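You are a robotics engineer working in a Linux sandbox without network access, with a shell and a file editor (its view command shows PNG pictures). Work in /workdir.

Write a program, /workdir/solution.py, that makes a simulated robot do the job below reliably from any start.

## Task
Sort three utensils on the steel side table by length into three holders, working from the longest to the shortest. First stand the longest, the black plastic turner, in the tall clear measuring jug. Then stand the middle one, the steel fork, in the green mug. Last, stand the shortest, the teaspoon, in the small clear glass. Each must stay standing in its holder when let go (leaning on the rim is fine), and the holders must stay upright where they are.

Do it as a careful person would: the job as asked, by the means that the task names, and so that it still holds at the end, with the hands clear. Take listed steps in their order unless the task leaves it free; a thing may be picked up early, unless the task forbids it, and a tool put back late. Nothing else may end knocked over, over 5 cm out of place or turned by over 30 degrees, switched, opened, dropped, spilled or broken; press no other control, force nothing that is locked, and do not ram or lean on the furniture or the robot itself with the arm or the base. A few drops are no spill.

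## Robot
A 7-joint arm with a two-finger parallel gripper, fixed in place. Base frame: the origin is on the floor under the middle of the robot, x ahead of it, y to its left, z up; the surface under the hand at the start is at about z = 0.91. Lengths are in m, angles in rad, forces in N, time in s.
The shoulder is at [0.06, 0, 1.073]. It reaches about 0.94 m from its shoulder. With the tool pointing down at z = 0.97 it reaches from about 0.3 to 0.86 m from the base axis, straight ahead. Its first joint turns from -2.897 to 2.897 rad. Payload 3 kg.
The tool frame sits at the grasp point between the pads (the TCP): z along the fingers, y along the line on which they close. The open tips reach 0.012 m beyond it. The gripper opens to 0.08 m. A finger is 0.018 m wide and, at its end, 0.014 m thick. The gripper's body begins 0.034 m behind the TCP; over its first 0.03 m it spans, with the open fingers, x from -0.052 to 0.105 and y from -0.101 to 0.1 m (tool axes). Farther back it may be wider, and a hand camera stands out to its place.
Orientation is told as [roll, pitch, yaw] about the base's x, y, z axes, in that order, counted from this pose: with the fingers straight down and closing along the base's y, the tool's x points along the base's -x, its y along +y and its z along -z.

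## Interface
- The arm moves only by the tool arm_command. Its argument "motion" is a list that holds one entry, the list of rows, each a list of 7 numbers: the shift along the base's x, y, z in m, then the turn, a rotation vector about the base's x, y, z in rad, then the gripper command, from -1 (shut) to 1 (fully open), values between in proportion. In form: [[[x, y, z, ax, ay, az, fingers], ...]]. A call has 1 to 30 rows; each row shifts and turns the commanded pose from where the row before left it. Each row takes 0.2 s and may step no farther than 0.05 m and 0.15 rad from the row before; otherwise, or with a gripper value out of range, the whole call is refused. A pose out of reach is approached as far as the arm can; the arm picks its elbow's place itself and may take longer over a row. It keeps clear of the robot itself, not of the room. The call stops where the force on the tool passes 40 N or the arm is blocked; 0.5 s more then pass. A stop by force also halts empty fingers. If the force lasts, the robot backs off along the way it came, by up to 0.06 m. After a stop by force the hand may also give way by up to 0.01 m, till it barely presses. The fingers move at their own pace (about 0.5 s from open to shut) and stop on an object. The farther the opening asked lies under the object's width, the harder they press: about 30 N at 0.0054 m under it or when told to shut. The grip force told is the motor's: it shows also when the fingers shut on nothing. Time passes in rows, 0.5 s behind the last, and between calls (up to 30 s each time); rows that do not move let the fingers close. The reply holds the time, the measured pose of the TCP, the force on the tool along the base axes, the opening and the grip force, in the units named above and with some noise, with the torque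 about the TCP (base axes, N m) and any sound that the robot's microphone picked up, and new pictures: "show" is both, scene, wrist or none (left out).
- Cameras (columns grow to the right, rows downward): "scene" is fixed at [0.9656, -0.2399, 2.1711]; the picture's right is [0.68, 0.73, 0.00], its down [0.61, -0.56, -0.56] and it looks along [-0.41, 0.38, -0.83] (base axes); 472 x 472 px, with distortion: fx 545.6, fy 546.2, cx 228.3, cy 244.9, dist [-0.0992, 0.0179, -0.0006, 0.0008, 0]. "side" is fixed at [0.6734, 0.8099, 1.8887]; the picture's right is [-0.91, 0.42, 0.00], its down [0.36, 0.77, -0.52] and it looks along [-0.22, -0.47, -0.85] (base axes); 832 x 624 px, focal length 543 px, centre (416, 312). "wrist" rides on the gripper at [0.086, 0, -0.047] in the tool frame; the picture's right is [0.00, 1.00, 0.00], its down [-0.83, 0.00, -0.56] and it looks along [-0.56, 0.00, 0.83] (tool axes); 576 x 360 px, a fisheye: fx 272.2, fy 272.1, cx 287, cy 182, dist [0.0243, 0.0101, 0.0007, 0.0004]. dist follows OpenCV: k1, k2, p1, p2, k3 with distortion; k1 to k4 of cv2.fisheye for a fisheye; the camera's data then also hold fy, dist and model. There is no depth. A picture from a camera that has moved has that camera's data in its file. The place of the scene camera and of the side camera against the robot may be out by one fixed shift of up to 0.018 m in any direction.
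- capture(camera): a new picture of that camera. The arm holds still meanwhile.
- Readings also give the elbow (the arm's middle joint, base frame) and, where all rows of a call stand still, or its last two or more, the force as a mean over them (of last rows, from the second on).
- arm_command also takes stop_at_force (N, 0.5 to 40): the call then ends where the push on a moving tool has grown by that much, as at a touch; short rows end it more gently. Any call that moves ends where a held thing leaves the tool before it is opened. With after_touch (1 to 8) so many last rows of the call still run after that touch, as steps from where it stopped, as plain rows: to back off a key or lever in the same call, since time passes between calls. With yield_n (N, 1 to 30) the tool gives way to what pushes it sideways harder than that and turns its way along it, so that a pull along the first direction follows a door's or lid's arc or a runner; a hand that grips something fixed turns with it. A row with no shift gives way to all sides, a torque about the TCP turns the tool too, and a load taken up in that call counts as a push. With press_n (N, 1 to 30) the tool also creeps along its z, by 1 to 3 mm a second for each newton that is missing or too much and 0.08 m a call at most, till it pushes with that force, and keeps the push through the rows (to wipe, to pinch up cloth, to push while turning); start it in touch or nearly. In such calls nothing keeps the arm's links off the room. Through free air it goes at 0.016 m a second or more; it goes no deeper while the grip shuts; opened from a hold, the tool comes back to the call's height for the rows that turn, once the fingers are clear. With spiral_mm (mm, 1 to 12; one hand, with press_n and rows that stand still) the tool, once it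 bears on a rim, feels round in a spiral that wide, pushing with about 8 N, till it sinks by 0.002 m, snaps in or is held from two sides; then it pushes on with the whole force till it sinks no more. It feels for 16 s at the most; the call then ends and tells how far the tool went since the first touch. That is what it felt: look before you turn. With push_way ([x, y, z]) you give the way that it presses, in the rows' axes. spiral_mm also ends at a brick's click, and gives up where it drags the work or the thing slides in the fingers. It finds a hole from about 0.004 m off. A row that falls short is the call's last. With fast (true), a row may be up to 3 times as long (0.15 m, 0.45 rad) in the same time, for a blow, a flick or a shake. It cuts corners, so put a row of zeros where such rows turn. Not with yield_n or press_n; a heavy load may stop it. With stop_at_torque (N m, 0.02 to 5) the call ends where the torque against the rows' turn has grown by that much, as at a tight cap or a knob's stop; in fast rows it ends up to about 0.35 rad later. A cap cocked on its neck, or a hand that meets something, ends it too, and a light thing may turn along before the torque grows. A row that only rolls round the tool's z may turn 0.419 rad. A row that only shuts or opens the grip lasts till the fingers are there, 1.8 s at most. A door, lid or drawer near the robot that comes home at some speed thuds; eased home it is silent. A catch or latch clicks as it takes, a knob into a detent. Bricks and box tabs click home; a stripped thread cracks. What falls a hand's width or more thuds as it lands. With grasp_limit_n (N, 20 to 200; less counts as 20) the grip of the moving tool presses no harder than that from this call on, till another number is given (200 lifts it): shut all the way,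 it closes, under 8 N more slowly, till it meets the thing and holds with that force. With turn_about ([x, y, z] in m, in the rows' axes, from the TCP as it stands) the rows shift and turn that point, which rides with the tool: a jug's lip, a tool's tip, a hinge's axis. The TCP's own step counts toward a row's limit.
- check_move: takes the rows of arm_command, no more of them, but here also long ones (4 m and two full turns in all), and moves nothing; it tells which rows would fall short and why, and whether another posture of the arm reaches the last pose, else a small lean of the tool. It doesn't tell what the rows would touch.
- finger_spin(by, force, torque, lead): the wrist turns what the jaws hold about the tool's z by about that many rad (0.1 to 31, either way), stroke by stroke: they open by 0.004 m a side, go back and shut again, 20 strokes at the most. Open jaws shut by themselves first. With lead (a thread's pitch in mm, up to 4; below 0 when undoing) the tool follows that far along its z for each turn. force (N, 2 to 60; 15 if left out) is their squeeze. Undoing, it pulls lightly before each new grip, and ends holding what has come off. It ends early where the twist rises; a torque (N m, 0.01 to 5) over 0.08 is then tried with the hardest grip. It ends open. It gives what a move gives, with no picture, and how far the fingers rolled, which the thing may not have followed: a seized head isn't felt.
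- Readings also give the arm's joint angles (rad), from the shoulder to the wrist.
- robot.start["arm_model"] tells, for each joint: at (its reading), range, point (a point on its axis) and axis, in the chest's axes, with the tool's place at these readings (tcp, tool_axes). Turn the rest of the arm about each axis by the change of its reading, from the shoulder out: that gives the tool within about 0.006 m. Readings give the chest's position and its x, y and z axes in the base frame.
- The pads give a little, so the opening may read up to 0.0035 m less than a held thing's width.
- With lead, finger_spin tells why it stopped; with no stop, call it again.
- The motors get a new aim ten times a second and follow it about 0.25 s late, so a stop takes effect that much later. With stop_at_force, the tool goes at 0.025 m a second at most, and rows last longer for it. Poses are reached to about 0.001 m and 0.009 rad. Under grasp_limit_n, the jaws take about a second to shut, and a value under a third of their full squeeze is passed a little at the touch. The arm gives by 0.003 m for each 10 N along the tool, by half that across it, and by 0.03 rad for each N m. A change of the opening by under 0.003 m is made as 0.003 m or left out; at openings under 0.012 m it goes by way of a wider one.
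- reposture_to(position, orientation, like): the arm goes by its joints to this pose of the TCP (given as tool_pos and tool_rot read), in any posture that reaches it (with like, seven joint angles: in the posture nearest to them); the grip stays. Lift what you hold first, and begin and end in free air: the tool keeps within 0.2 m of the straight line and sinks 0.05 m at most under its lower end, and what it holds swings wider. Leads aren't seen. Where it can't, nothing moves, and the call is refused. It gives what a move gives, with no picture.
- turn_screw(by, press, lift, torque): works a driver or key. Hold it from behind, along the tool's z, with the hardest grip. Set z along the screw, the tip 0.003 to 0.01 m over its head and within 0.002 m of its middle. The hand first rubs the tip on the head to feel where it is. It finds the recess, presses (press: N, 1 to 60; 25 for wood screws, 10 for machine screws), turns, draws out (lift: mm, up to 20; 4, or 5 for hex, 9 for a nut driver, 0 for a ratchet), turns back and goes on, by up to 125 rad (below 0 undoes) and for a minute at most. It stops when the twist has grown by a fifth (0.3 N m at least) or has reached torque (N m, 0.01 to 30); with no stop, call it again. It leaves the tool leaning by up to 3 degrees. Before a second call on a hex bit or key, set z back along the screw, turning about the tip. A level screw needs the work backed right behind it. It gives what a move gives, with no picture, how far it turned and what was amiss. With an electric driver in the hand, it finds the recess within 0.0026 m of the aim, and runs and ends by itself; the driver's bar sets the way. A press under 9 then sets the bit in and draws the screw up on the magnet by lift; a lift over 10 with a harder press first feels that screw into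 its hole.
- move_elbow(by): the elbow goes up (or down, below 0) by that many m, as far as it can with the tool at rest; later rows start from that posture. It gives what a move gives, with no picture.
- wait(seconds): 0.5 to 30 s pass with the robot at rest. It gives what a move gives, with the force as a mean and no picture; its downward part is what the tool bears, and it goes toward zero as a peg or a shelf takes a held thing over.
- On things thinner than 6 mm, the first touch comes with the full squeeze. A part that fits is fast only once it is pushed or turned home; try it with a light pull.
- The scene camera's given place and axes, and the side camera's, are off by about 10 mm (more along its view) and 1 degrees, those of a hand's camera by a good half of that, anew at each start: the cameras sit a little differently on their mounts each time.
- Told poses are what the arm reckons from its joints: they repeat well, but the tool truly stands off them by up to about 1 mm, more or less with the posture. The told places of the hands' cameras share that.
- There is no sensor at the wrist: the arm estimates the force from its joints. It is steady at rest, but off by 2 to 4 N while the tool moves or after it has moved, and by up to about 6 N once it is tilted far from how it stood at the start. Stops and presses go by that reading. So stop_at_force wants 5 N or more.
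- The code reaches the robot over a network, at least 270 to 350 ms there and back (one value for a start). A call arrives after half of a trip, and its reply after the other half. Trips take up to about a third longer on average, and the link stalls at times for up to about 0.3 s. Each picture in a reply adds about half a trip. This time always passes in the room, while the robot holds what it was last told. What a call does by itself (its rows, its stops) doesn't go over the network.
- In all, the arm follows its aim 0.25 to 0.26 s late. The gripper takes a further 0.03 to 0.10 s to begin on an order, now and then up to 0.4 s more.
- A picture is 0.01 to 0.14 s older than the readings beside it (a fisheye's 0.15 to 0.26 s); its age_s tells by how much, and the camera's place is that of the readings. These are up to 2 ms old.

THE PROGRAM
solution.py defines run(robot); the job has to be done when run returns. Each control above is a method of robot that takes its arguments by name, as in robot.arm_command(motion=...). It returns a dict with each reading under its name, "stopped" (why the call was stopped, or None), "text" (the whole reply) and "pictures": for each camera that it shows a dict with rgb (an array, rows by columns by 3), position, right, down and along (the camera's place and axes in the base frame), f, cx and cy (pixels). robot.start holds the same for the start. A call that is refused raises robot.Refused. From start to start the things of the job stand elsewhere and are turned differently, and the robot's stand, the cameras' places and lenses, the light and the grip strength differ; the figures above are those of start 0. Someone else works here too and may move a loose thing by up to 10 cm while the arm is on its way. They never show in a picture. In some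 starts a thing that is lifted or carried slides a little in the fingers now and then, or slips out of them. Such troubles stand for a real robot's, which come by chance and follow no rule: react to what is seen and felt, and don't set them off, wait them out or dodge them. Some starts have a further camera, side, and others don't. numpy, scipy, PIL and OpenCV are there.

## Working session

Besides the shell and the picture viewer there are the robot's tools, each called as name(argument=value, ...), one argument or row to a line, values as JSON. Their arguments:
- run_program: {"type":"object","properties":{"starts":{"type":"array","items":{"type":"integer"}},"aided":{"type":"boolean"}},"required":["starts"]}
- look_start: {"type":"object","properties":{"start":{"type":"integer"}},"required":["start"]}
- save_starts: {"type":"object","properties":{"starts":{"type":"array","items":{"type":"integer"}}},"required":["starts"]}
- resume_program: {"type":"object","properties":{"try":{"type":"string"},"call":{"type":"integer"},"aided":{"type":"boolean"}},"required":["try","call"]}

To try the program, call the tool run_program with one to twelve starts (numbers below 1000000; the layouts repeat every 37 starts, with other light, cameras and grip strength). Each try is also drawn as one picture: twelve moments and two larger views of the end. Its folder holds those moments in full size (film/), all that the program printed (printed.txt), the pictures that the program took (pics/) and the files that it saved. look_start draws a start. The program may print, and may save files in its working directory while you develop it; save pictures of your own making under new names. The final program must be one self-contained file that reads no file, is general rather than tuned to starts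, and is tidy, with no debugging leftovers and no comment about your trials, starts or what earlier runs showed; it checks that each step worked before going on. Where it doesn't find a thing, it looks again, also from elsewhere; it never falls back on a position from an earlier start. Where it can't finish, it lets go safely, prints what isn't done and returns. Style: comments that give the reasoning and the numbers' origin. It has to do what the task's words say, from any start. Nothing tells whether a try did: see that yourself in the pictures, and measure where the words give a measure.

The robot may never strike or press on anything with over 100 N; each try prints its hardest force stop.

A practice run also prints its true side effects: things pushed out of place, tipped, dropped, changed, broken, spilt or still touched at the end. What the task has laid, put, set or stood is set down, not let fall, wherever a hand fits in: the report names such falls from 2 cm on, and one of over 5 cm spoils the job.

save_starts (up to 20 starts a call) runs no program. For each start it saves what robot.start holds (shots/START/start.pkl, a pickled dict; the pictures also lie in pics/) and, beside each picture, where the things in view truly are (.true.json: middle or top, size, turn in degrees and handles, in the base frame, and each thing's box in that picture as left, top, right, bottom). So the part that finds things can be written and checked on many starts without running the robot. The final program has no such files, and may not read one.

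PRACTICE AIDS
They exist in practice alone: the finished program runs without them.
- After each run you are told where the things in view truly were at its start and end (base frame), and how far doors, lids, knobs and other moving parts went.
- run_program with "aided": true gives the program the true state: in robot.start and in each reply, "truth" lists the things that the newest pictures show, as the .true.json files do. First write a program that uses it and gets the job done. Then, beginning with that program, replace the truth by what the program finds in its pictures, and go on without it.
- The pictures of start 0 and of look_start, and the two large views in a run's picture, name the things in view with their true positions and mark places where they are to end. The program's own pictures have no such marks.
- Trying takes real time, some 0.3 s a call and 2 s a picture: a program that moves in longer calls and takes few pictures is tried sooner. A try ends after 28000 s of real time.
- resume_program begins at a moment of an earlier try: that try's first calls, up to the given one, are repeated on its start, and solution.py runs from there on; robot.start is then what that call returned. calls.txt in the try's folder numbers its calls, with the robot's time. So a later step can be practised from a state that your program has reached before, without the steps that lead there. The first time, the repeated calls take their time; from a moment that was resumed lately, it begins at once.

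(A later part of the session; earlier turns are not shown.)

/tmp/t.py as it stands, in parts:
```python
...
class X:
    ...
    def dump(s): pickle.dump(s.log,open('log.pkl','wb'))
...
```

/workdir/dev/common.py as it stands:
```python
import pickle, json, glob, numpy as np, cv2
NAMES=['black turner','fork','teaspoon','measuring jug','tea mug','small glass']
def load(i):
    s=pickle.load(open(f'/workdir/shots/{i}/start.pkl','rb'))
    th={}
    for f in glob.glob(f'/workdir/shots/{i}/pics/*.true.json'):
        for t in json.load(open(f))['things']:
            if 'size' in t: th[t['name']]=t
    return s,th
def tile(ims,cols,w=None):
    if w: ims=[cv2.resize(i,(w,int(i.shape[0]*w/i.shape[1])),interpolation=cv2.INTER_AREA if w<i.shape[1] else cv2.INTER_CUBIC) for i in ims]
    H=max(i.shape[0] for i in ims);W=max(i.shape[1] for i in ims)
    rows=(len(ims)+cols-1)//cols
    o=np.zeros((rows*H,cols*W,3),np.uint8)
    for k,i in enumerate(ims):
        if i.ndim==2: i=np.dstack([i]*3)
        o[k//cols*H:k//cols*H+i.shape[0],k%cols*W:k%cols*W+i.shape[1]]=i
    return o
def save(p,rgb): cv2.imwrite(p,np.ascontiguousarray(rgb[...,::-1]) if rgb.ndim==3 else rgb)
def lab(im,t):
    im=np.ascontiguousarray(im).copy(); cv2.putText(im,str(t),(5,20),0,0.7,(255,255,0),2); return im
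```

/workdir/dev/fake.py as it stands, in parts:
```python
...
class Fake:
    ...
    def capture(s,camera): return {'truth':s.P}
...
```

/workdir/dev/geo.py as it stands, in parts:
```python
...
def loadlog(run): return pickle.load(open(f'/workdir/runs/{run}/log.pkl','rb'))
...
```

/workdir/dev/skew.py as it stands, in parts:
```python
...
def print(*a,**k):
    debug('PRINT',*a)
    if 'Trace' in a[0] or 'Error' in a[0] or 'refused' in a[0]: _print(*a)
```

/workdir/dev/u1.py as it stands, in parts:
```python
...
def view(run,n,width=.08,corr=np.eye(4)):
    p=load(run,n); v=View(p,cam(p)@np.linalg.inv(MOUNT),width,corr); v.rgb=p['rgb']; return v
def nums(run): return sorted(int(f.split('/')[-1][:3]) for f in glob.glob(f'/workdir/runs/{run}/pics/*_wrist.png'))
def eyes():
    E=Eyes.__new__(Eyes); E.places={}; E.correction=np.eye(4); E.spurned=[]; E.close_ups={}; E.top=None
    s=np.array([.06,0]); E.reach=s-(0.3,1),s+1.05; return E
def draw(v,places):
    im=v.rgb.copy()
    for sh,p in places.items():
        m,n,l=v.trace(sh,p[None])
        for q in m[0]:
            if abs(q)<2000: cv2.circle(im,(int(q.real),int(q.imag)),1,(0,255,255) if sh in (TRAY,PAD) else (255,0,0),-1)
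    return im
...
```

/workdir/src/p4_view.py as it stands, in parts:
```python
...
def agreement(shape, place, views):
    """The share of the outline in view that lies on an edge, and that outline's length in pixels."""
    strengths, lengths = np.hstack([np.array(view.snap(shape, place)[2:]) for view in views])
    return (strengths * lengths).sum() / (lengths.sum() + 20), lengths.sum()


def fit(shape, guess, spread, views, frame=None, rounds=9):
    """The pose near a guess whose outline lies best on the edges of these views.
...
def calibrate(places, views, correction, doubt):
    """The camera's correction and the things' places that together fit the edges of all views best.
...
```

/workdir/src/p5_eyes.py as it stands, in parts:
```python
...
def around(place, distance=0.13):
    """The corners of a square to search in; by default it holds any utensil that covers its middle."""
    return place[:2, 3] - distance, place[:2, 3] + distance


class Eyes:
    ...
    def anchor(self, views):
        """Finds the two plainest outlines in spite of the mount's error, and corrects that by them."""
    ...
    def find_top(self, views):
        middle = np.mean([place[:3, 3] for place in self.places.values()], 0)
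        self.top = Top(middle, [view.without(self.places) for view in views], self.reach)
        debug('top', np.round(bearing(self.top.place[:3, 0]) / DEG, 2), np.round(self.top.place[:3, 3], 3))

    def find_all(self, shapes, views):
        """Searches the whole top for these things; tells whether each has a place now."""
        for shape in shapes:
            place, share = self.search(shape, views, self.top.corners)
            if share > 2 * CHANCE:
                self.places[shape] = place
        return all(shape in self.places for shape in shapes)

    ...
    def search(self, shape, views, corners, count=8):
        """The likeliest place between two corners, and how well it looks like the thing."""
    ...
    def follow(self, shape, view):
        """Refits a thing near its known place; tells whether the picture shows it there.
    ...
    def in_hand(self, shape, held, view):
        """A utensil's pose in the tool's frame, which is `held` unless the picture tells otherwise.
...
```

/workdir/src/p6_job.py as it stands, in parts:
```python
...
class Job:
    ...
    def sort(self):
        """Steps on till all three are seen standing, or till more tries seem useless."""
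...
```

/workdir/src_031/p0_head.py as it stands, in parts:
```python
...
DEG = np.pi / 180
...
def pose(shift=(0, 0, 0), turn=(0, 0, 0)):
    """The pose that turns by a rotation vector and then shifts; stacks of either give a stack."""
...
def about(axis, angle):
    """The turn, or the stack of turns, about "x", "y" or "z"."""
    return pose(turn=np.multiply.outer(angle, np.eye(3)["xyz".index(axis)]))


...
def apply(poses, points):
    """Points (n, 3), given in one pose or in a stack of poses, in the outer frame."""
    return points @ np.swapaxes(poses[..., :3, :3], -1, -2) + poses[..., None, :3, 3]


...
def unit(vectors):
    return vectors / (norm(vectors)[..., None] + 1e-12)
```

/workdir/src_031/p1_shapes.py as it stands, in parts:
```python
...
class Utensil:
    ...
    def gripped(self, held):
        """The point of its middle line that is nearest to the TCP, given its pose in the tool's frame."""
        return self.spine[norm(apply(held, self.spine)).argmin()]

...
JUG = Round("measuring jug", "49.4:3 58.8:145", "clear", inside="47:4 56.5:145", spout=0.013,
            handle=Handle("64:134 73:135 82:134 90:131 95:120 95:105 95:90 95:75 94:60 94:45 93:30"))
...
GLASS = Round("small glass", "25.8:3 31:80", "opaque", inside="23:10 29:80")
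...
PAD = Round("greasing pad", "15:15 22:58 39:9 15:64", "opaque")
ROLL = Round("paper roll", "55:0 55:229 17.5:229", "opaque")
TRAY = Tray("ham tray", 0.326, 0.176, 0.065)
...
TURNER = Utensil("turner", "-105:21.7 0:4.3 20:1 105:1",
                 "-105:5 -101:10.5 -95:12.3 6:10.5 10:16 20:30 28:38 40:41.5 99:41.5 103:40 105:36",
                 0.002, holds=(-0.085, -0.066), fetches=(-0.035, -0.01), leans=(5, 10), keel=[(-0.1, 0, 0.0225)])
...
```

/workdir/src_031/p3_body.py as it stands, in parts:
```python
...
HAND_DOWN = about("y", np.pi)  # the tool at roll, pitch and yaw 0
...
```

View /workdir/dev/a.png

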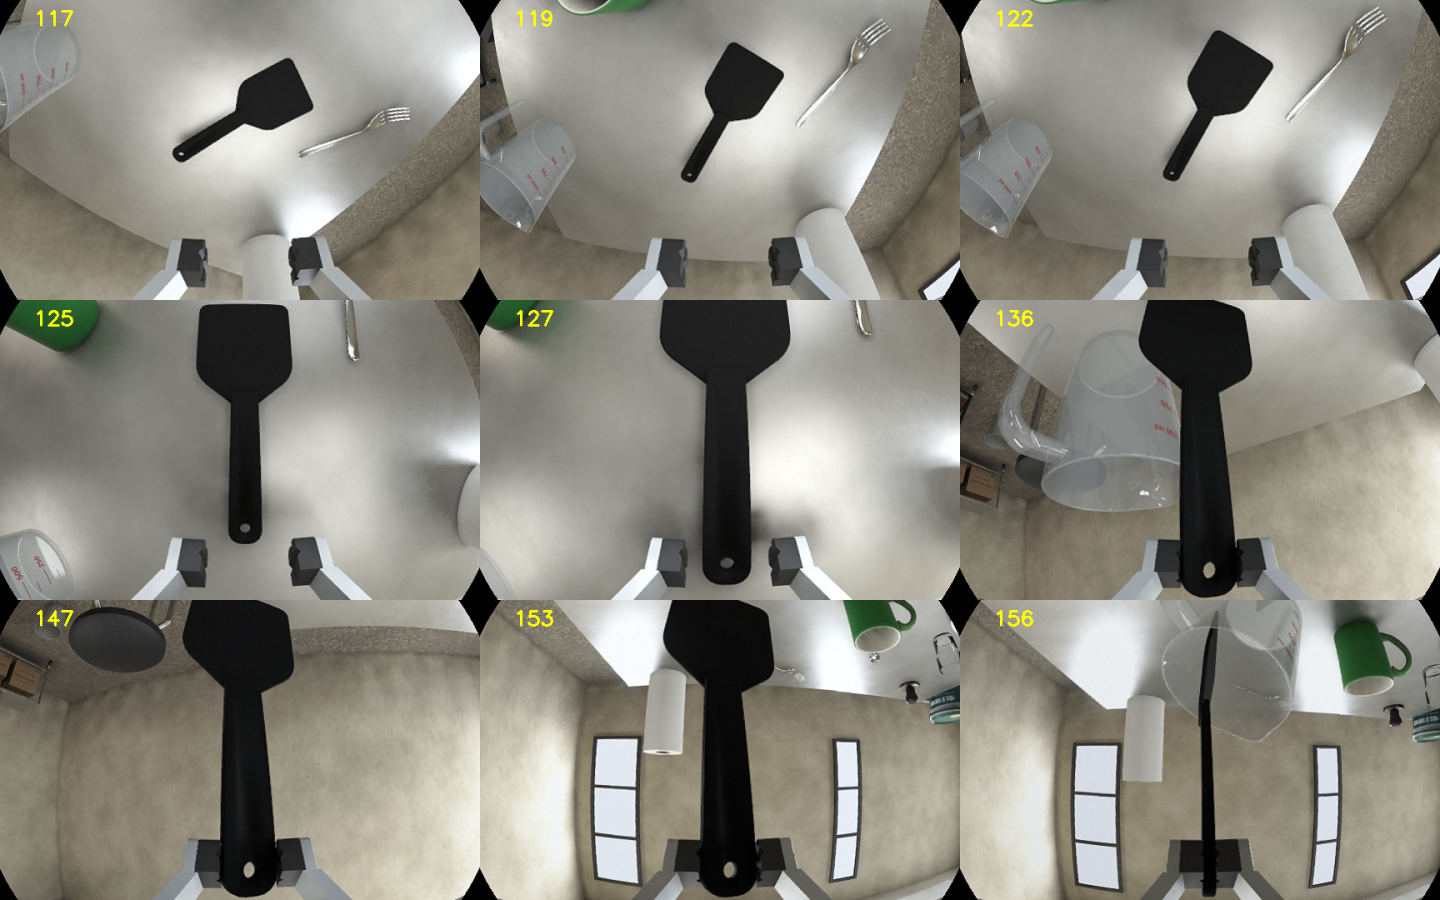

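```bash
cd /workdir; cat > solution.py <<'EOF'
def run(robot):
    s = robot.start
    if "tool_pos" not in s:
        s = robot.wait(seconds=0.5)
    print({k: s.get(k) for k in ("clock", "tool_pos", "tool_rot", "ft_force", "grip_width", "finger_force", "joint angles", "stopped")})
    seen = {}
    for camera in ("scene", "wrist"):
        for t in robot.capture(camera=camera).get("truth") or []:
            seen[t["name"]] = t
    for name in ("black turner", "measuring jug"):
        if name in seen:
            print(name, {k: v for k, v in seen[name].items() if k not in ("name", "box")})
EOF
cat dev/res223.py; cat > dev/u8.py <<'EOF'
from cur import *
import os
# the opening while the turner is held: at the grip, least before the last stand, and when let go
for d in sorted(glob.glob('/workdir/runs/0[123]*_start*')):
    run=os.path.basename(d)
    try: L=loadlog(run)
    except Exception as e: continue
    if not L or run[:3] in ('024','028','029','030') or run<'011': continue
    out=[]; cur=None; shut=False
    for i,(n,k,o) in enumerate(L):
        if n=='arm_command':
            f=k['motion'][0][-1][6]
            if f==-1 and not shut: cur=[]
            if f!=-1 and shut and cur and cur[0]>18:
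                if min(cur)<cur[0]-.7 and cur[-1]>1: out.append('%d:%s'%(i,'/'.join('%.1f'%w for j,w in enumerate(cur) if j==0 or abs(w-cur[j-1])>.25 or j==len(cur)-1)))
                elif cur[-1]>1: out.append('.')
            shut=f==-1
        if shut and 'grip_width' in o: cur.append(1e3*o['grip_width'])
    print(run[:3]+'.'+run[9:],*out,end=' | ')
EOF
cd dev; export OMP_NUM_THREADS=1; timeout 500 python u8.py
```

```text
def _run(robot):
    d=pickle.load(open('/workdir/dev/st223.pkl','rb'))
    SH={x.name:x for x in (JUG,MUG,GLASS,DISH,PAD,ROLL,TRAY,TURNER,FORK,SPOON)}
    robot.start=dict(robot.start,pictures=robot.capture(camera='wrist')['pictures'])
    job=Job(robot); job.places.update({SH[k]:p for k,p in d['places'].items()}); job.eyes.correction=d['corr']
    job.overview=[View(p,t,w,d['corr']) for p,t,w in d['views']]; job.eyes.find_top(job.overview)
    job.body.opening=0; job.hold(TURNER,d['held']); job.body.load_width=0.025
    try: job.body.check(job.body.tool)
    except Trouble as t: print('Trouble:',t); job.back_off(t)
    job.sort(); job.withdraw(); print([x.name for x in job.done])
011.0 . . | 011.7 . . | 012.11 . . | 012.13 . . | 012.15 . . | 012.16 . . | 012.2 . . | 012.4 . . | 012.5 . . | 012.9 . . | 013.17 . . | 013.19 . . | 013.2 . . | 013.21 . . | 013.22 . . | 013.23 . . | 013.24 . . | 013.5 . . | 014.0 . . . | 014.11 . . . . . . . | 014.15 . . . . . . . | 014.22 . . . | 015.15 . . . . | 015.17 | 015.19 | 015.21 . . . . . | 015.22 | 015.23 | 016.25 . . . | 016.26 . . | 016.27 . . | 016.28 . . | 016.29 . . | 016.30 . . | 016.31 . | 016.32 . . | 016.33 . . | 016.34 . . | 016.36 . . | 017.25 | 017.28 | 017.30 | 017.33 | 018.104 . | 018.37 . . | 018.38 . . | 018.40 . . | 018.43 . . . . | 018.45 . . | 018.47 . . | 018.49 . . | 018.51 . . | 018.55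 | 018.57 . . | 018.67 . | 019.39 . | 019.41 . . | 019.42 . . | 019.44 . . | 019.46 . . | 019.48 . . | 019.50 . . | 019.52 . . | 019.53 . . | 019.54 . . | 019.55 . . | 019.92 . . | 020.112 . . | 020.122 . . | 020.129 . . | 020.141 . | 020.42 . . | 020.56 . . | 020.58 . . | 020.59 . . | 020.60 . . | 020.79 . . | 020.84 . . | 020.85 . . | 021.116 . . | 021.153 . . | 021.61 . | 021.62 . . | 021.63 . . | 021.64 . . | 021.65 . . | 021.66 . . | 021.68 . | 021.69 . . . | 021.70 . . | 021.79 . . | 037.238 . . | 038.201 . . | 
```

resume_program(
  try="039_start256",
  call=106,
  aided=true,
)

```text
start 256: the program ran to its end; ended at 202 s after 2 calls; force stops 0; side effects: turner is still touched; picture: runs/040_start256/film.png
truly, at the start (base frame, m): black turner middle [0.222, 0.323, 0.932], turned -85.0 degrees; measuring jug middle [0.524, -0.01, 0.982], turned 144.0 degrees; fork middle [0.745, 0.408, 0.921], turned 109.0 degrees; tea mug middle [0.459, 0.267, 0.957], turned 177.0 degrees; teaspoon middle [0.494, 0.443, 0.917], turned 86.0 degrees; small glass middle [0.315, 0.477, 0.95], turned -48.0 degrees
truly, at the end (base frame, m): black turner middle [0.698, 0.231, 1.002], turned -69.0 degrees; measuring jug middle [0.524, -0.01, 0.982], turned 144.0 degrees; fork middle [0.745, 0.408, 0.921], turned 109.0 degrees; tea mug middle [0.459, 0.267, 0.957], turned 177.0 degrees; teaspoon middle [0.494, 0.443, 0.917], turned 86.0 degrees; small glass middle [0.315, 0.477, 0.95], turned -48.0 degrees; kitchen roll middle [1.025, 0.247, 1.025], turned 135.0 degrees
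{'clock': 200.2, 'tool_pos': [0.7292, 0.1509, 1.0077], 'tool_rot': [-0.003, 0.609, -1.201], 'ft_force': [0.5, -0.7, -0.7], 'grip_width': 0.0249, 'finger_force': 45.0, 'joint angles': [0.082, 0.599, -0.016, 1.403, 0.597, 1.386, 1.079], 'stopped': None}
black turner {'centre': [0.698, 0.231, 1.002], 'size': [0.211, 0.084, 0.025], 'yaw': -69.0, 'tilt': 0, 'foot_top_z': [0.989, 1.015]}
measuring jug {'centre': [0.524, -0.01, 0.982], 'size': [0.173, 0.12, 0.145], 'yaw': 144.0, 'tilt': 0, 'foot_top_z': [0.91, 1.055], 'handles': [[0.459, 0.038, 0.99]]}
```

resume_program(
  try="039_start256",
  call=120,
  aided=true,
)

```text
start 256: the program ran to its end; ended at 220 s after 2 calls; force stops 0; side effects: turner is still touched; picture: runs/041_start256/film.png
truly, at the start (base frame, m): black turner middle [0.222, 0.323, 0.932], turned -85.0 degrees; measuring jug middle [0.524, -0.01, 0.982], turned 144.0 degrees; fork middle [0.745, 0.408, 0.921], turned 109.0 degrees; tea mug middle [0.459, 0.267, 0.957], turned 177.0 degrees; teaspoon middle [0.494, 0.443, 0.917], turned 86.0 degrees; small glass middle [0.315, 0.477, 0.95], turned -48.0 degrees
truly, at the end (base frame, m): black turner middle [0.554, -0.052, 1.176], turned 141.0 degrees; measuring jug middle [0.524, -0.01, 0.982], turned 144.0 degrees; fork middle [0.745, 0.408, 0.921], turned 109.0 degrees; tea mug middle [0.459, 0.267, 0.957], turned 177.0 degrees; teaspoon middle [0.494, 0.443, 0.917], turned 86.0 degrees; small glass middle [0.315, 0.477, 0.95], turned -48.0 degrees
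{'clock': 219.2, 'tool_pos': [0.5434, -0.0351, 1.2665], 'tool_rot': [0.004, -0.78, -1.047], 'ft_force': [-2.3, -1.2, 1.2], 'grip_width': 0.0248, 'finger_force': 45.0, 'joint angles': [0.024, -0.436, 0.108, 2.194, -0.738, 1.148, 1.408], 'stopped': None}
black turner {'centre': [0.554, -0.052, 1.176], 'size': [0.211, 0.084, 0.025], 'yaw': 141.0, 'tilt': 95, 'foot_top_z': [1.067, 1.285]}
measuring jug {'centre': [0.524, -0.01, 0.982], 'size': [0.173, 0.12, 0.145], 'yaw': 144.0, 'tilt': 0, 'foot_top_z': [0.91, 1.055], 'handles': [[0.459, 0.038, 0.99]]}
```

resume_program(
  try="039_start256",
  call=125,
  aided=true,
)

```text
start 256: the program ran to its end; ended at 230 s after 2 calls; force stops 0; side effects: turner is still touched; picture: runs/042_start256/film.png
truly, at the start (base frame, m): black turner middle [0.222, 0.323, 0.932], turned -85.0 degrees; measuring jug middle [0.524, -0.01, 0.982], turned 144.0 degrees; fork middle [0.745, 0.408, 0.921], turned 109.0 degrees; tea mug middle [0.459, 0.267, 0.957], turned 177.0 degrees; teaspoon middle [0.494, 0.443, 0.917], turned 86.0 degrees; small glass middle [0.315, 0.477, 0.95], turned -48.0 degrees
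truly, at the end (base frame, m): black turner middle [0.557, 0.004, 1.164], turned -122.0 degrees; measuring jug middle [0.524, -0.01, 0.982], turned 144.0 degrees; fork middle [0.745, 0.408, 0.921], turned 109.0 degrees; tea mug middle [0.459, 0.267, 0.957], turned 177.0 degrees; teaspoon middle [0.494, 0.443, 0.917], turned 86.0 degrees; small glass middle [0.315, 0.477, 0.95], turned -48.0 degrees
{'clock': 228.5, 'tool_pos': [0.5398, -0.0144, 1.254], 'tool_rot': [-0.008, -0.838, 0.801], 'ft_force': [0.2, -2.4, 0.6], 'grip_width': 0.0248, 'finger_force': 45.0, 'joint angles': [-0.25, -0.511, 0.014, 2.316, 0.855, 1.012, -1.384], 'stopped': None}
black turner {'centre': [0.557, 0.004, 1.164], 'size': [0.211, 0.084, 0.025], 'yaw': -122.0, 'tilt': 98, 'foot_top_z': [1.055, 1.274]}
measuring jug {'centre': [0.524, -0.01, 0.982], 'size': [0.173, 0.12, 0.145], 'yaw': 144.0, 'tilt': 0, 'foot_top_z': [0.91, 1.055], 'handles': [[0.459, 0.038, 0.99]]}
```

resume_program(
  try="039_start256",
  call=127,
  aided=true,
)

```text
start 256: the program ran to its end; ended at 236 s after 2 calls; force stops 0; side effects: measuring jug was pushed out of place; turner is still touched; picture: runs/043_start256/film.png
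truly, at the start (base frame, m): black turner middle [0.222, 0.323, 0.932], turned -85.0 degrees; measuring jug middle [0.524, -0.01, 0.982], turned 144.0 degrees; fork middle [0.745, 0.408, 0.921], turned 109.0 degrees; tea mug middle [0.459, 0.267, 0.957], turned 177.0 degrees; teaspoon middle [0.494, 0.443, 0.917], turned 86.0 degrees; small glass middle [0.315, 0.477, 0.95], turned -48.0 degrees
truly, at the end (base frame, m): black turner middle [0.564, 0.018, 1.102], turned -119.0 degrees; measuring jug middle [0.552, 0.028, 0.997], turned 143.0 degrees; fork middle [0.745, 0.408, 0.921], turned 109.0 degrees; tea mug middle [0.459, 0.267, 0.957], turned 177.0 degrees; teaspoon middle [0.494, 0.443, 0.917], turned 86.0 degrees; small glass middle [0.315, 0.477, 0.95], turned -48.0 degrees
{'clock': 234.6, 'tool_pos': [0.5397, -0.0151, 1.1872], 'tool_rot': [-0.022, -0.846, 0.808], 'ft_force': [1.3, 0.4, 1.2], 'grip_width': 0.0055, 'finger_force': 45.0, 'joint angles': [-0.209, -0.487, 0.002, 2.45, 0.944, 0.881, -1.525], 'stopped': "stopped in row 20: the force on the tool changed by as much as was asked; the commanded pose now lies on the row's line, as far along as the tool got"}
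black turner {'centre': [0.564, 0.018, 1.102], 'size': [0.211, 0.084, 0.025], 'yaw': -119.0, 'tilt': 83, 'foot_top_z': [0.989, 1.214]}
measuring jug {'centre': [0.552, 0.028, 0.997], 'size': [0.173, 0.12, 0.145], 'yaw': 143.0, 'tilt': 31, 'foot_top_z': [0.902, 1.091], 'handles': [[0.49, 0.08, 1.002]]}
```

```bash
cd /workdir; cp dev/final_039.py solution.py
```

```text
(no output)
```

```bash
cd /workdir/dev; cat > u9.py <<'EOF'
from u1 import *
run='039_start256'; N=nums(run); V=[view(run,n) for n in N[:6]]; E=eyes()
E.anchor(V); E.find_all((JUG,GLASS,ROLL,TRAY,PAD),V); V+=[view(run,n,corr=E.correction) for n in N[6:9]]; E.calibrate(V,.005,.001,0); E.find_top(V)
C=E.correction; W=lambda n,w:view(run,n,w,C)
vs=[W(n,.041) for n in (117,119,122)]
E.places[TURNER],_=E.search(TURNER,vs,around(pose((.7,.23,.91))))
for n in (125,127): print(E.follow(TURNER,W(n,.0386)))
tool=W(127,.04).tool.copy(); tool[:3,3]=[0.7292,0.1509,1.0077-.08]; tool[:3,:3]=(Rotation.from_euler('xyz',[-0.003,0.609,-1.201]).as_matrix()@HAND_DOWN[:3,:3])
held=np.linalg.inv(tool)@E.places[TURNER]; way=held[:3,0]; held=pose(turn=np.cross(way,unit(way*[1,0,1])))@held
held=pose(apply(held,TURNER.gripped(held)[None])[0]*[0,-1,0])@held; held0=held
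pickle.dump(dict(places={s.name:p for s,p in E.places.items()},corr=C,held=held0),open('st256.pkl','wb'))
def tell(h,h0=held0,sh=TURNER):
    pads=pose(sh.gripped(h0)); d=np.linalg.inv(h0@pads)@h@pads
    return 'shift',(1e3*d[:3,3]).round(1),'roll/swing/yaw',(Rotation.from_matrix(d[:3,:3]).as_euler('xyz')/DEG).round(1)
ims=[]
for n in (136,147,153):
    v=W(n,.0248); before=v.tool@held; pads=before@pose(TURNER.gripped(held))
    new=E.in_hand(TURNER,held,v); print(n,'nominal %.2f'%agreement(TURNER,v.tool@held0,[v])[0],'->',*tell(new),'%.2f'%agreement(TURNER,v.tool@new,[v])[0])
    ims.append(draw(v,{TURNER:v.tool@new}))
    b0=v.tool@held0; p0=b0@pose(TURNER.gripped(held0)); res=[]
    for sw in (-16,-8,0,8,16,26):
        for ro in (-30,0,30):
            p=fit(TURNER,p0@about('y',sw*DEG)@about('x',ro*DEG)@np.linalg.inv(p0)@b0,(0.005,0.001,0.002,0.25,0.05,0.01),[v],p0,rounds=12)
            res.append((agreement(TURNER,p,[v])[0],sw,ro,p))
    res.sort(key=lambda r:-r[0])
    for a,sw,ro,p in res[:6]: print('    %.2f'%a,sw,ro,*tell(np.linalg.inv(v.tool)@p))
    ims.append(draw(v,{TURNER:res[0][3]})); held=new
Image.fromarray(np.vstack([np.hstack(ims[0::2]),np.hstack(ims[1::2])])).save('a.png')
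EOF
export OMP_NUM_THREADS=1; python u9.py
```

```text
True
True
136 nominal 0.28 -> shift [ 0. -0.  0.] roll/swing/yaw [-0.  0.  0.] 0.28
    0.71 26 30 shift [13.6  0.2  2.3] roll/swing/yaw [23.2 20.  -2.1]
    0.70 16 30 shift [ 1.5 -1.4  2.7] roll/swing/yaw [23.1 18.6 -1.3]
    0.70 8 30 shift [ 0.4 -1.7  1. ] roll/swing/yaw [24.  14.2 -0.2]
    0.65 26 0 shift [10.6  0.4 -2.4] roll/swing/yaw [ 4.9 23.4  1.7]
    0.64 8 -30 shift [ 8.5  0.7 -4.4] roll/swing/yaw [-10.1  15.9   4.2]
    0.62 0 -30 shift [-10.6  -1.9  -3. ] roll/swing/yaw [24.4  1.1 -0.6]
147 nominal 0.30 -> shift [-11.5  -1.1  -2.8] roll/swing/yaw [27.4 -0.6 -2.5] 0.64
    0.83 16 30 shift [ 7.1 -0.1  2.9] roll/swing/yaw [20.3 20.  -2.2]
    0.67 8 30 shift [ 1.1 -1.4  2.1] roll/swing/yaw [24.2 14.8 -1.3]
    0.65 26 30 shift [13.5  0.2  1.8] roll/swing/yaw [20.9 22.5 -3.1]
    0.65 0 30 shift [-5.8 -0.3  1.1] roll/swing/yaw [18.   7.8 -1.6]
    0.64 16 0 shift [ 5.  -0.3 -1.9] roll/swing/yaw [ 4.6 19.6  1.3]
    0.61 26 0 shift [10.1  0.2 -3.1] roll/swing/yaw [ 3.5 23.   0.9]
153 nominal 0.30 -> shift [-11.5  -1.1  -2.8] roll/swing/yaw [27.4 -0.6 -2.5] 0.66
    0.83 16 30 shift [ 6.4 -1.  -0.9] roll/swing/yaw [20.7 18.4 -1.9]
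    0.77 8 30 shift [ 3.8 -1.2  1.5] roll/swing/yaw [22.8 16.9 -1.6]
    0.66 0 30 shift [-5.3 -1.3  0.9] roll/swing/yaw [23.4  7.6 -1.8]
    0.65 16 0 shift [ 2.5  0.2 -2.2] roll/swing/yaw [ 2.7 16.7  0.6]
    0.65 26 30 shift [12.8  0.1  0.6] roll/swing/yaw [20.9 22.7 -3.3]
    0.64 -8 0 shift [-11.9  -1.1  -0.9] roll/swing/yaw [27.6 -0.4 -2.8]
```

View /workdir/dev/a.png

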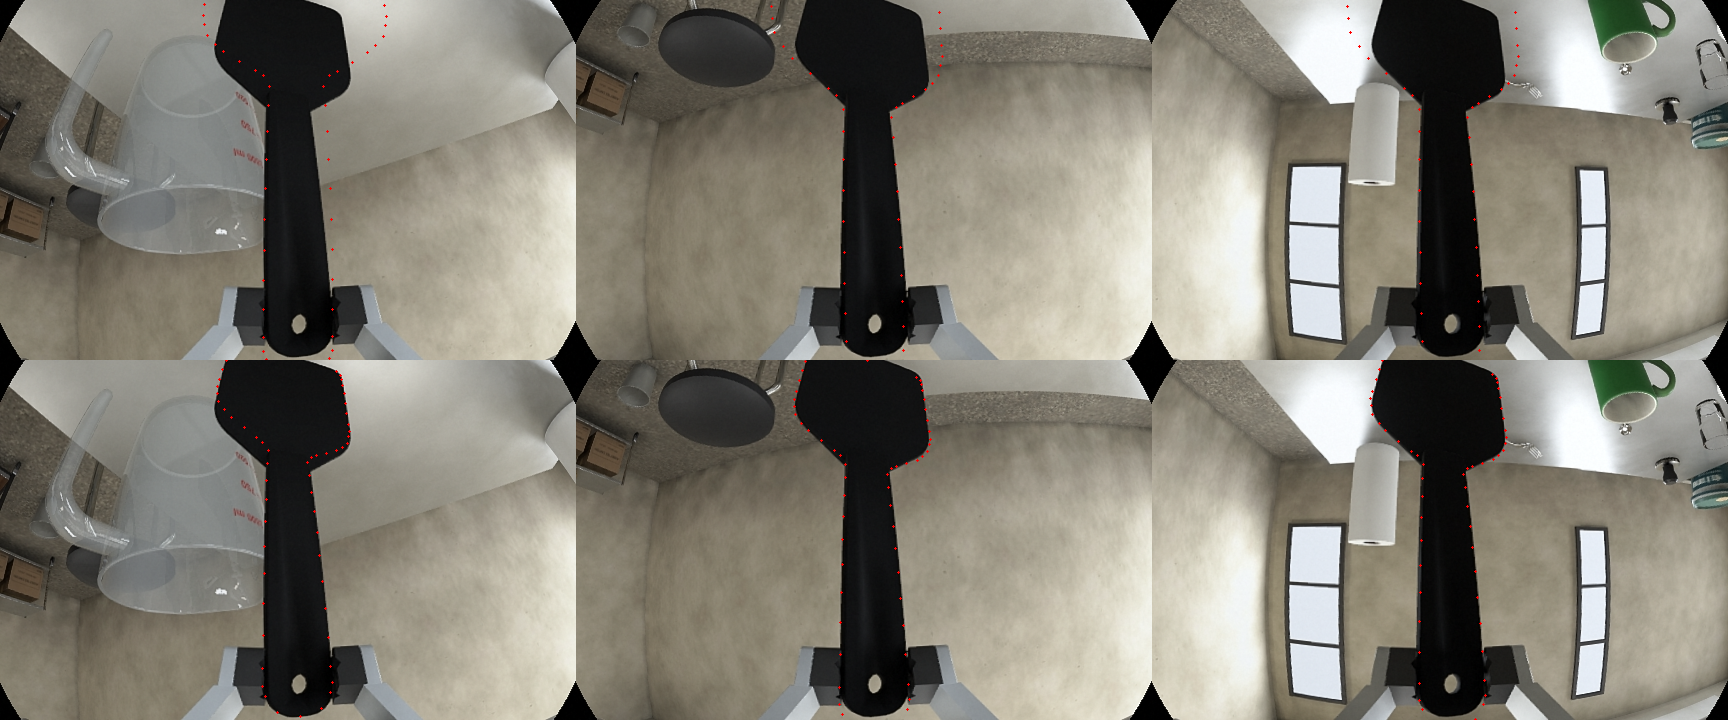

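```bash
cd /workdir; ls; ls dev | head -100; wc -l src/*; cmp solution.py dev/final_039.py && echo same
```

```text
__pycache__
dev
pics
runs
shots
solution.py
src
src_019
src_023
src_031
start0
a.png
a10.png
a5.png
aided_eyes.py
audit.py
b.png
cal35.npy
cal35.py
cal_006_start0.pkl
cal_006_start1.pkl
cal_006_start12.pkl
cal_006_start15.pkl
cal_006_start18.pkl
cal_006_start3.pkl
cal_006_start5.pkl
cal_006_start8.pkl
cal_009_start10.pkl
cal_009_start14.pkl
cal_009_start15.pkl
cal_009_start18.pkl
cal_009_start2.pkl
cal_009_start4.pkl
cal_009_start5.pkl
cal_009_start7.pkl
common.py
cur.py
dbg.sh
debug.txt
dims.py
drop.py
e1.py
e2.py
e3.py
ed.py
ends.png
ends.py
f0.txt
f1.txt
fake.py
final.sh
final_022.py
final_031.py
final_039.py
fitturner.py
geo.py
hand
hres0.pkl
hres1.pkl
inhand.py
kin0.py
lay.py
mk.sh
mka.sh
mkhand.py
mksv.py
mku.sh
o0.log
o0.txt
o1.log
o1.txt
o2.txt
qs.py
r13_006_start0.pkl
r13_009_start2.pkl
replay.py
res223.py
runs.txt
s204.png
s223.png
sc0.png
sc12.png
sc24.png
sc36.png
si.png
skew.py
sn.py
snap.py
snap_011_start0.pkl
snap_011_start7.pkl
snap_012_start11.pkl
snap_012_start13.pkl
snap_012_start15.pkl
snap_012_start16.pkl
snap_012_start2.pkl
snap_012_start4.pkl
snap_012_start5.pkl
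snap_012_start9.pkl
snap_014_start0.pkl
snap_014_start11.pkl
snap_014_start15.pkl
snap_014_start22.pkl
snap_015_start15.pkl
st.py
st223.pkl
st256.pkl
sv
sv1.log
sv2.log
swing.py
t1.py
   84 src/p0_head.py
  231 src/p1_shapes.py
  192 src/p2_arm.py
  121 src/p3_body.py
  336 src/p4_view.py
  250 src/p5_eyes.py
  547 src/p6_job.py
 1761 total
same
```

```bash
cd /workdir; cat src/p5_eyes.py
```

```text
# ---------------------------------------------------------------- knowing where things are

# An outline on its thing agrees by 0.45 (steel, clear plastic) to 0.85 (black on white); fitted
# to a bare top or to a speckled floor it agrees by about 0.15.
CHANCE, PLAUSIBLE = 0.15, 0.35


def evidence(share, length):
    """An agreement's excess over chance, which is the surer the more pixels of outline it rests on."""
    return (share - CHANCE) * np.sqrt(length)


def likeness(shape, place, views):
    """The outline's agreement and its length in view; for steel, glints count for half."""
    share, length = agreement(shape, place, views)
    if shape in STEEL:
        parts = contrast(shape, place, views)
        share = (share + 0.5 * parts.mean() + 0.2 * parts.min()) / 2
    return share, length


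def on_table(shape, doubt):
    """The spread of a fit in which a thing only shifts and turns on the table."""
    return doubt, doubt, 0, 0, 0, 10 * doubt * (len(shape.turns) > 1)


def around(place, distance=0.13):
    """The corners of a square to search in; by default it holds any utensil that covers its middle."""
    return place[:2, 3] - distance, place[:2, 3] + distance


class Eyes:
    """Takes pictures with the hand's camera and keeps the things' places."""

    def __init__(self, body):
        self.body, self.places, self.correction = body, {}, np.eye(4)
        self.top = None
        self.spurned = []    # matches for the thing being sought that were not borne out
        self.close_ups = {}  # for each thing, the picture that last bore it out
        self.first = self.view_of(body.robot.start)
        self.mount = np.linalg.inv(body.tool) @ self.first.camera
        shoulder = body.arm.shoulder[:2]
        self.reach = shoulder - (0.3, 1), shoulder + 1.05  # corners of all that the arm can touch in front

    def view_of(self, reply):
        return View(reply["pictures"]["wrist"], self.body.tool, self.body.width, self.correction)

    def look(self):
        return self.view_of(self.body.robot.capture(camera="wrist"))

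    def views_for(self, shape, views):
        """The views with all else blanked, but for the dish where this thing may lie on it."""
        on_dish = shape is TURNER or (shape in STEEL and shape in self.places and DISH in self.places
                                      and norm((self.places[shape] - self.places[DISH])[:2, 3]) < 0.2)
        others = {other: place for other, place in self.places.items()
                  if other is not shape and not (other is DISH and on_dish)}
        # The table's bright edge and the clutter beyond it look much like steel.
        return [view.without(others, self.top.border if shape in STEEL else None) for view in views]

    # -------------------------------- the first map

    def anchor(self, views):
        """Finds the two plainest outlines in spite of the mount's error, and corrects that by them."""
        self.places.clear()
        for shape in (MUG, DISH):
            self.places[shape] = candidates(shape, views, self.reach, 1, slack=0.009)[0] @ shape.rests[0]
        self.calibrate(views, 0.008, 0.001)
        self.find_top(views)
        for shape in (MUG, DISH):
            debug('anchor', shape.name, np.round(agreement(shape, self.places[shape], views), 2))
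            if agreement(shape, self.places[shape], views)[0] < PLAUSIBLE:
                del self.places[shape]

    def find_top(self, views):
        middle = np.mean([place[:3, 3] for place in self.places.values()], 0)
        self.top = Top(middle, [view.without(self.places) for view in views], self.reach)
        debug('top', np.round(bearing(self.top.place[:3, 0]) / DEG, 2), np.round(self.top.place[:3, 3], 3))

    def find_all(self, shapes, views):
        """Searches the whole top for these things; tells whether each has a place now."""
        for shape in shapes:
            place, share = self.search(shape, views, self.top.corners)
            if share > 2 * CHANCE:
                self.places[shape] = place
        return all(shape in self.places for shape in shapes)

    def calibrate(self, views, *doubts):
        for doubt in doubts:
            rounds = {shape: place for shape, place in self.places.items() if isinstance(shape, Round)}
            self.correction, places = calibrate(rounds, views, self.correction, doubt)
            self.places.update(places)
            for view in views:
                view.correct(self.correction)

    def turn_handle(self, shape, views):
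        """Turns a cup till its handle lies on edges."""
        if getattr(shape, "handle", None):
            places = self.places[shape] @ about("z", np.arange(0, 360, 3) * DEG)
            self.places[shape] = max(places, key=lambda place: sum(
                view.overlap(shape.handle, place[None], 0.002)[0] for view in views))

    # -------------------------------- things on the table

    def merit(self, shape, place, views):
        """Ranks matches by their excess over chance, weighed by how much of them was in view.

        Each close look that came to nothing there takes off a fifth, so that others get their turn.
        """
        share, length = likeness(shape, place, views)
        failures = sum(norm((place - other)[:2, 3]) < 0.05 for other in self.spurned)
        return (share - CHANCE) * length ** 0.25 * 0.8 ** failures

    def matches(self, shape, views, corners, count):
        """The best few places between two corners, roughly fitted, the best first."""
        places = [fit(shape, spot @ shape.rests[0], on_table(shape, 0.004), views, rounds=4)
                  for spot in candidates(shape, views, corners, count, self.top)]
        return sorted(places, key=lambda place: -self.merit(shape, place, views))

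    def overlaps(self, shape, place):
        """Whether a utensil at that place lies over another thing, as seen from above."""
        others = [block for other in self.places if other is not shape for block in other.blocks(self.places[other])]
        return shape in PAIRS and gaps(apply(place, shape.edges) * [1, 1, 0], others).min() < 0

    def search(self, shape, views, corners, count=8):
        """The likeliest place between two corners, and how well it looks like the thing."""
        views, tries = self.views_for(shape, views), []
        for match, rest in itertools.product(self.matches(shape, views, corners, count)[:2], shape.rests):
            # From above, face down looks much like face up, in which utensils settle far more often.
            weight = 1 if rest[2, 2] > 0 else 0.9
            place = fit(shape, match @ np.linalg.inv(shape.rests[0]) @ rest, on_table(shape, 0.003), views)
            tries.append((weight * self.merit(shape, place, views), place))
            if self.overlaps(shape, place):
                # It may be raised and tipped.  So free a pose always fits a little better, which is allowed for.
                place = pose(0.009 * UP) @ place
                place = fit(shape, place, (0.004, 0.004, 0.005, 0.1, 0.06, 0.03), views, place, rounds=12)
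                tries.append((0.93 * weight * self.merit(shape, place, views), place))
        _, place = max(tries, key=lambda one: one[0])
        debug('search', shape.name, np.round(place[:3, 3], 3), np.round(likeness(shape, place, views), 2), [round(one[0], 2).item() for one in tries])
        return place, likeness(shape, place, views)[0]

    def follow(self, shape, view):
        """Refits a thing near its known place; tells whether the picture shows it there.

        Only edges count, since from close by the table's own highlights outshine the steel's.
        """
        views = self.views_for(shape, [view])
        place = fit(shape, self.places[shape], on_table(shape, 0.005), views)
        share, length = agreement(shape, place, views)
        debug('follow', shape.name, round(share, 2), round(likeness(shape, place, views)[0], 2), round(length), round(1e3 * apart(shape, place, self.places[shape]), 1))
        if share < 2 * CHANCE or length < 120:
            return False
        # Pushed along its length, a utensil still covers a part of its old outline.
        for shift in np.linspace(-0.1, 0.1, 16) if shape in PAIRS else ():
            pushed = pose(shift * heading(bearing(place[:3, 0]))) @ place
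            rival = fit(shape, pushed, on_table(shape, 0.004), views, rounds=5)
            if (apart(shape, place, rival) > 0.025
                    and evidence(*agreement(shape, rival, views)) > 1.08 * evidence(share, length)):
                debug('rival', agreement(shape, rival, views), apart(shape, place, rival))
                return False
        self.places[shape] = place
        return True

    def confirm(self, shape, view):
        """As `follow`, for a thing that has just been found, which must also look its part."""
        # Black is plain on any ground.  Steel may be faint or overhang the table, so the bar for it
        # sinks as other matches are ruled out; the looks before a grip test it again.
        least = 0.5 if shape is TURNER else PLAUSIBLE
        if shape in STEEL:
            least = max(0.25, 0.32 - 0.02 * len(self.spurned))
        if self.follow(shape, view) and likeness(shape, self.places[shape], self.views_for(shape, [view]))[0] > least:
            self.spurned, self.close_ups[shape] = [], view
            return True
        self.spurned.append(self.places[shape])
        return False

    def tell_apart(self):
        """Fork and teaspoon each fit a part of the other, so they are also tried the other way round."""
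        def merits():
            return sum(self.merit(shape, self.places[shape], self.views_for(shape, views)) for shape in STEEL)

        if all(shape in self.places for shape in STEEL):
            views = [self.close_ups[shape] for shape in STEEL]
            before, found = merits(), {shape: self.places.pop(shape) for shape in STEEL}
            for shape, other in zip(STEEL, STEEL[::-1]):
                self.places[shape], _ = self.search(shape, views, around(found[other]))
            debug('apart', round(before, 2), round(merits(), 2))
            if merits() < 1.05 * before:
                self.places.update(found)

    def gone(self, holder, view):
        """Whether a picture that ought to show a holder at its place plainly does not."""
        views = self.views_for(holder, [view])
        place = fit(holder, self.places[holder], (0.002, 0.002, 0.002, 0, 0, 0), views)
        share, length = agreement(holder, place, views)
        if length > 150 and share < 0.35: debug('gone?', holder.name, round(share, 2), round(length))
        # The less of it is in view, the likelier it is that something merely hides that part.
        return length > 150 and share < np.interp(length, (150, 400), (0.12, 0.22))

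    # -------------------------------- utensils off the table

    def in_hand(self, shape, held, view):
        """A utensil's pose in the tool's frame, which is `held` unless the picture tells otherwise.

        One picture shows a swing between the pads mostly as a change in size, so a new pose is
        taken only where it fits clearly better than the old one does within the camera's errors.
        """
        before = view.tool @ held
        pads = before @ pose(shape.gripped(held))

        def tried(swing, spread):
            return fit(shape, pads @ about("y", swing * DEG) @ np.linalg.inv(pads) @ before, spread, [view], pads)

        def score(place):
            return agreement(shape, place, [view])[0] - 3 * apart(shape, place, before)

        # The rounded handle may also roll between the pads, by 15 degrees or so.
        kept = agreement(shape, tried(0, (0.001, 0.001, 0.0015, 0.25, 0.012, 0.01)), [view])[0]
        place = max((tried(swing, (0.005, 0.001, 0.002, 0.25, 0.05, 0.01)) for swing in (0, -8, 8, -16, 16, -26, 26)),
                    key=score)
        debug('hand', round(kept, 2), round(score(place), 2), round(1e3 * apart(shape, place, before)))
        if max(kept, score(place)) < 2 * CHANCE:
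            raise Askew(f"the {shape.name} does not show where the fingers took it")
        return np.linalg.inv(view.tool) @ place if score(place) > kept + 0.05 else held

    def stands(self, shape, views):
        """Whether these views, taken from different sides, show the utensil standing in its holder."""
        holder = PAIRS[shape]
        if holder.wall == "opaque":
            views = [view.without({holder: self.places[holder]}) for view in views]
        guesses = self.places[holder] @ shape.leaning_in(holder)

        def total(shares, lengths):
            # No view counts for more than 200 pixels of outline, so that all have to agree.
            return evidence(shares, np.minimum(lengths, 200)).sum(0)

        on_edges, in_view = np.swapaxes([view.overlap(shape, guesses, 0.002) for view in views], 0, 1)
        scores, tries = total(on_edges / (in_view + 20), in_view), []
        for _ in range(5):
            guess = guesses[scores.argmax()]
            scores[apart(shape, guess, guesses) < 0.015] = -np.inf
            place = fit(shape, guess, (0.003, 0.003, 0.003, 0.25, 0.04, 0.04), views, guess)
            tries.append((total(*np.transpose([agreement(shape, place, [view]) for view in views])), place))
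        best, place = max(tries, key=lambda one: one[0])
        debug('stands', shape.name, round(best, 1), np.round([agreement(shape, place, [view]) for view in views], 2).tolist())
        # That is a plausible match over 130 pixels in each of two views.
        if best > 4.5:
            self.places[shape] = place
        return best > 4.5
```

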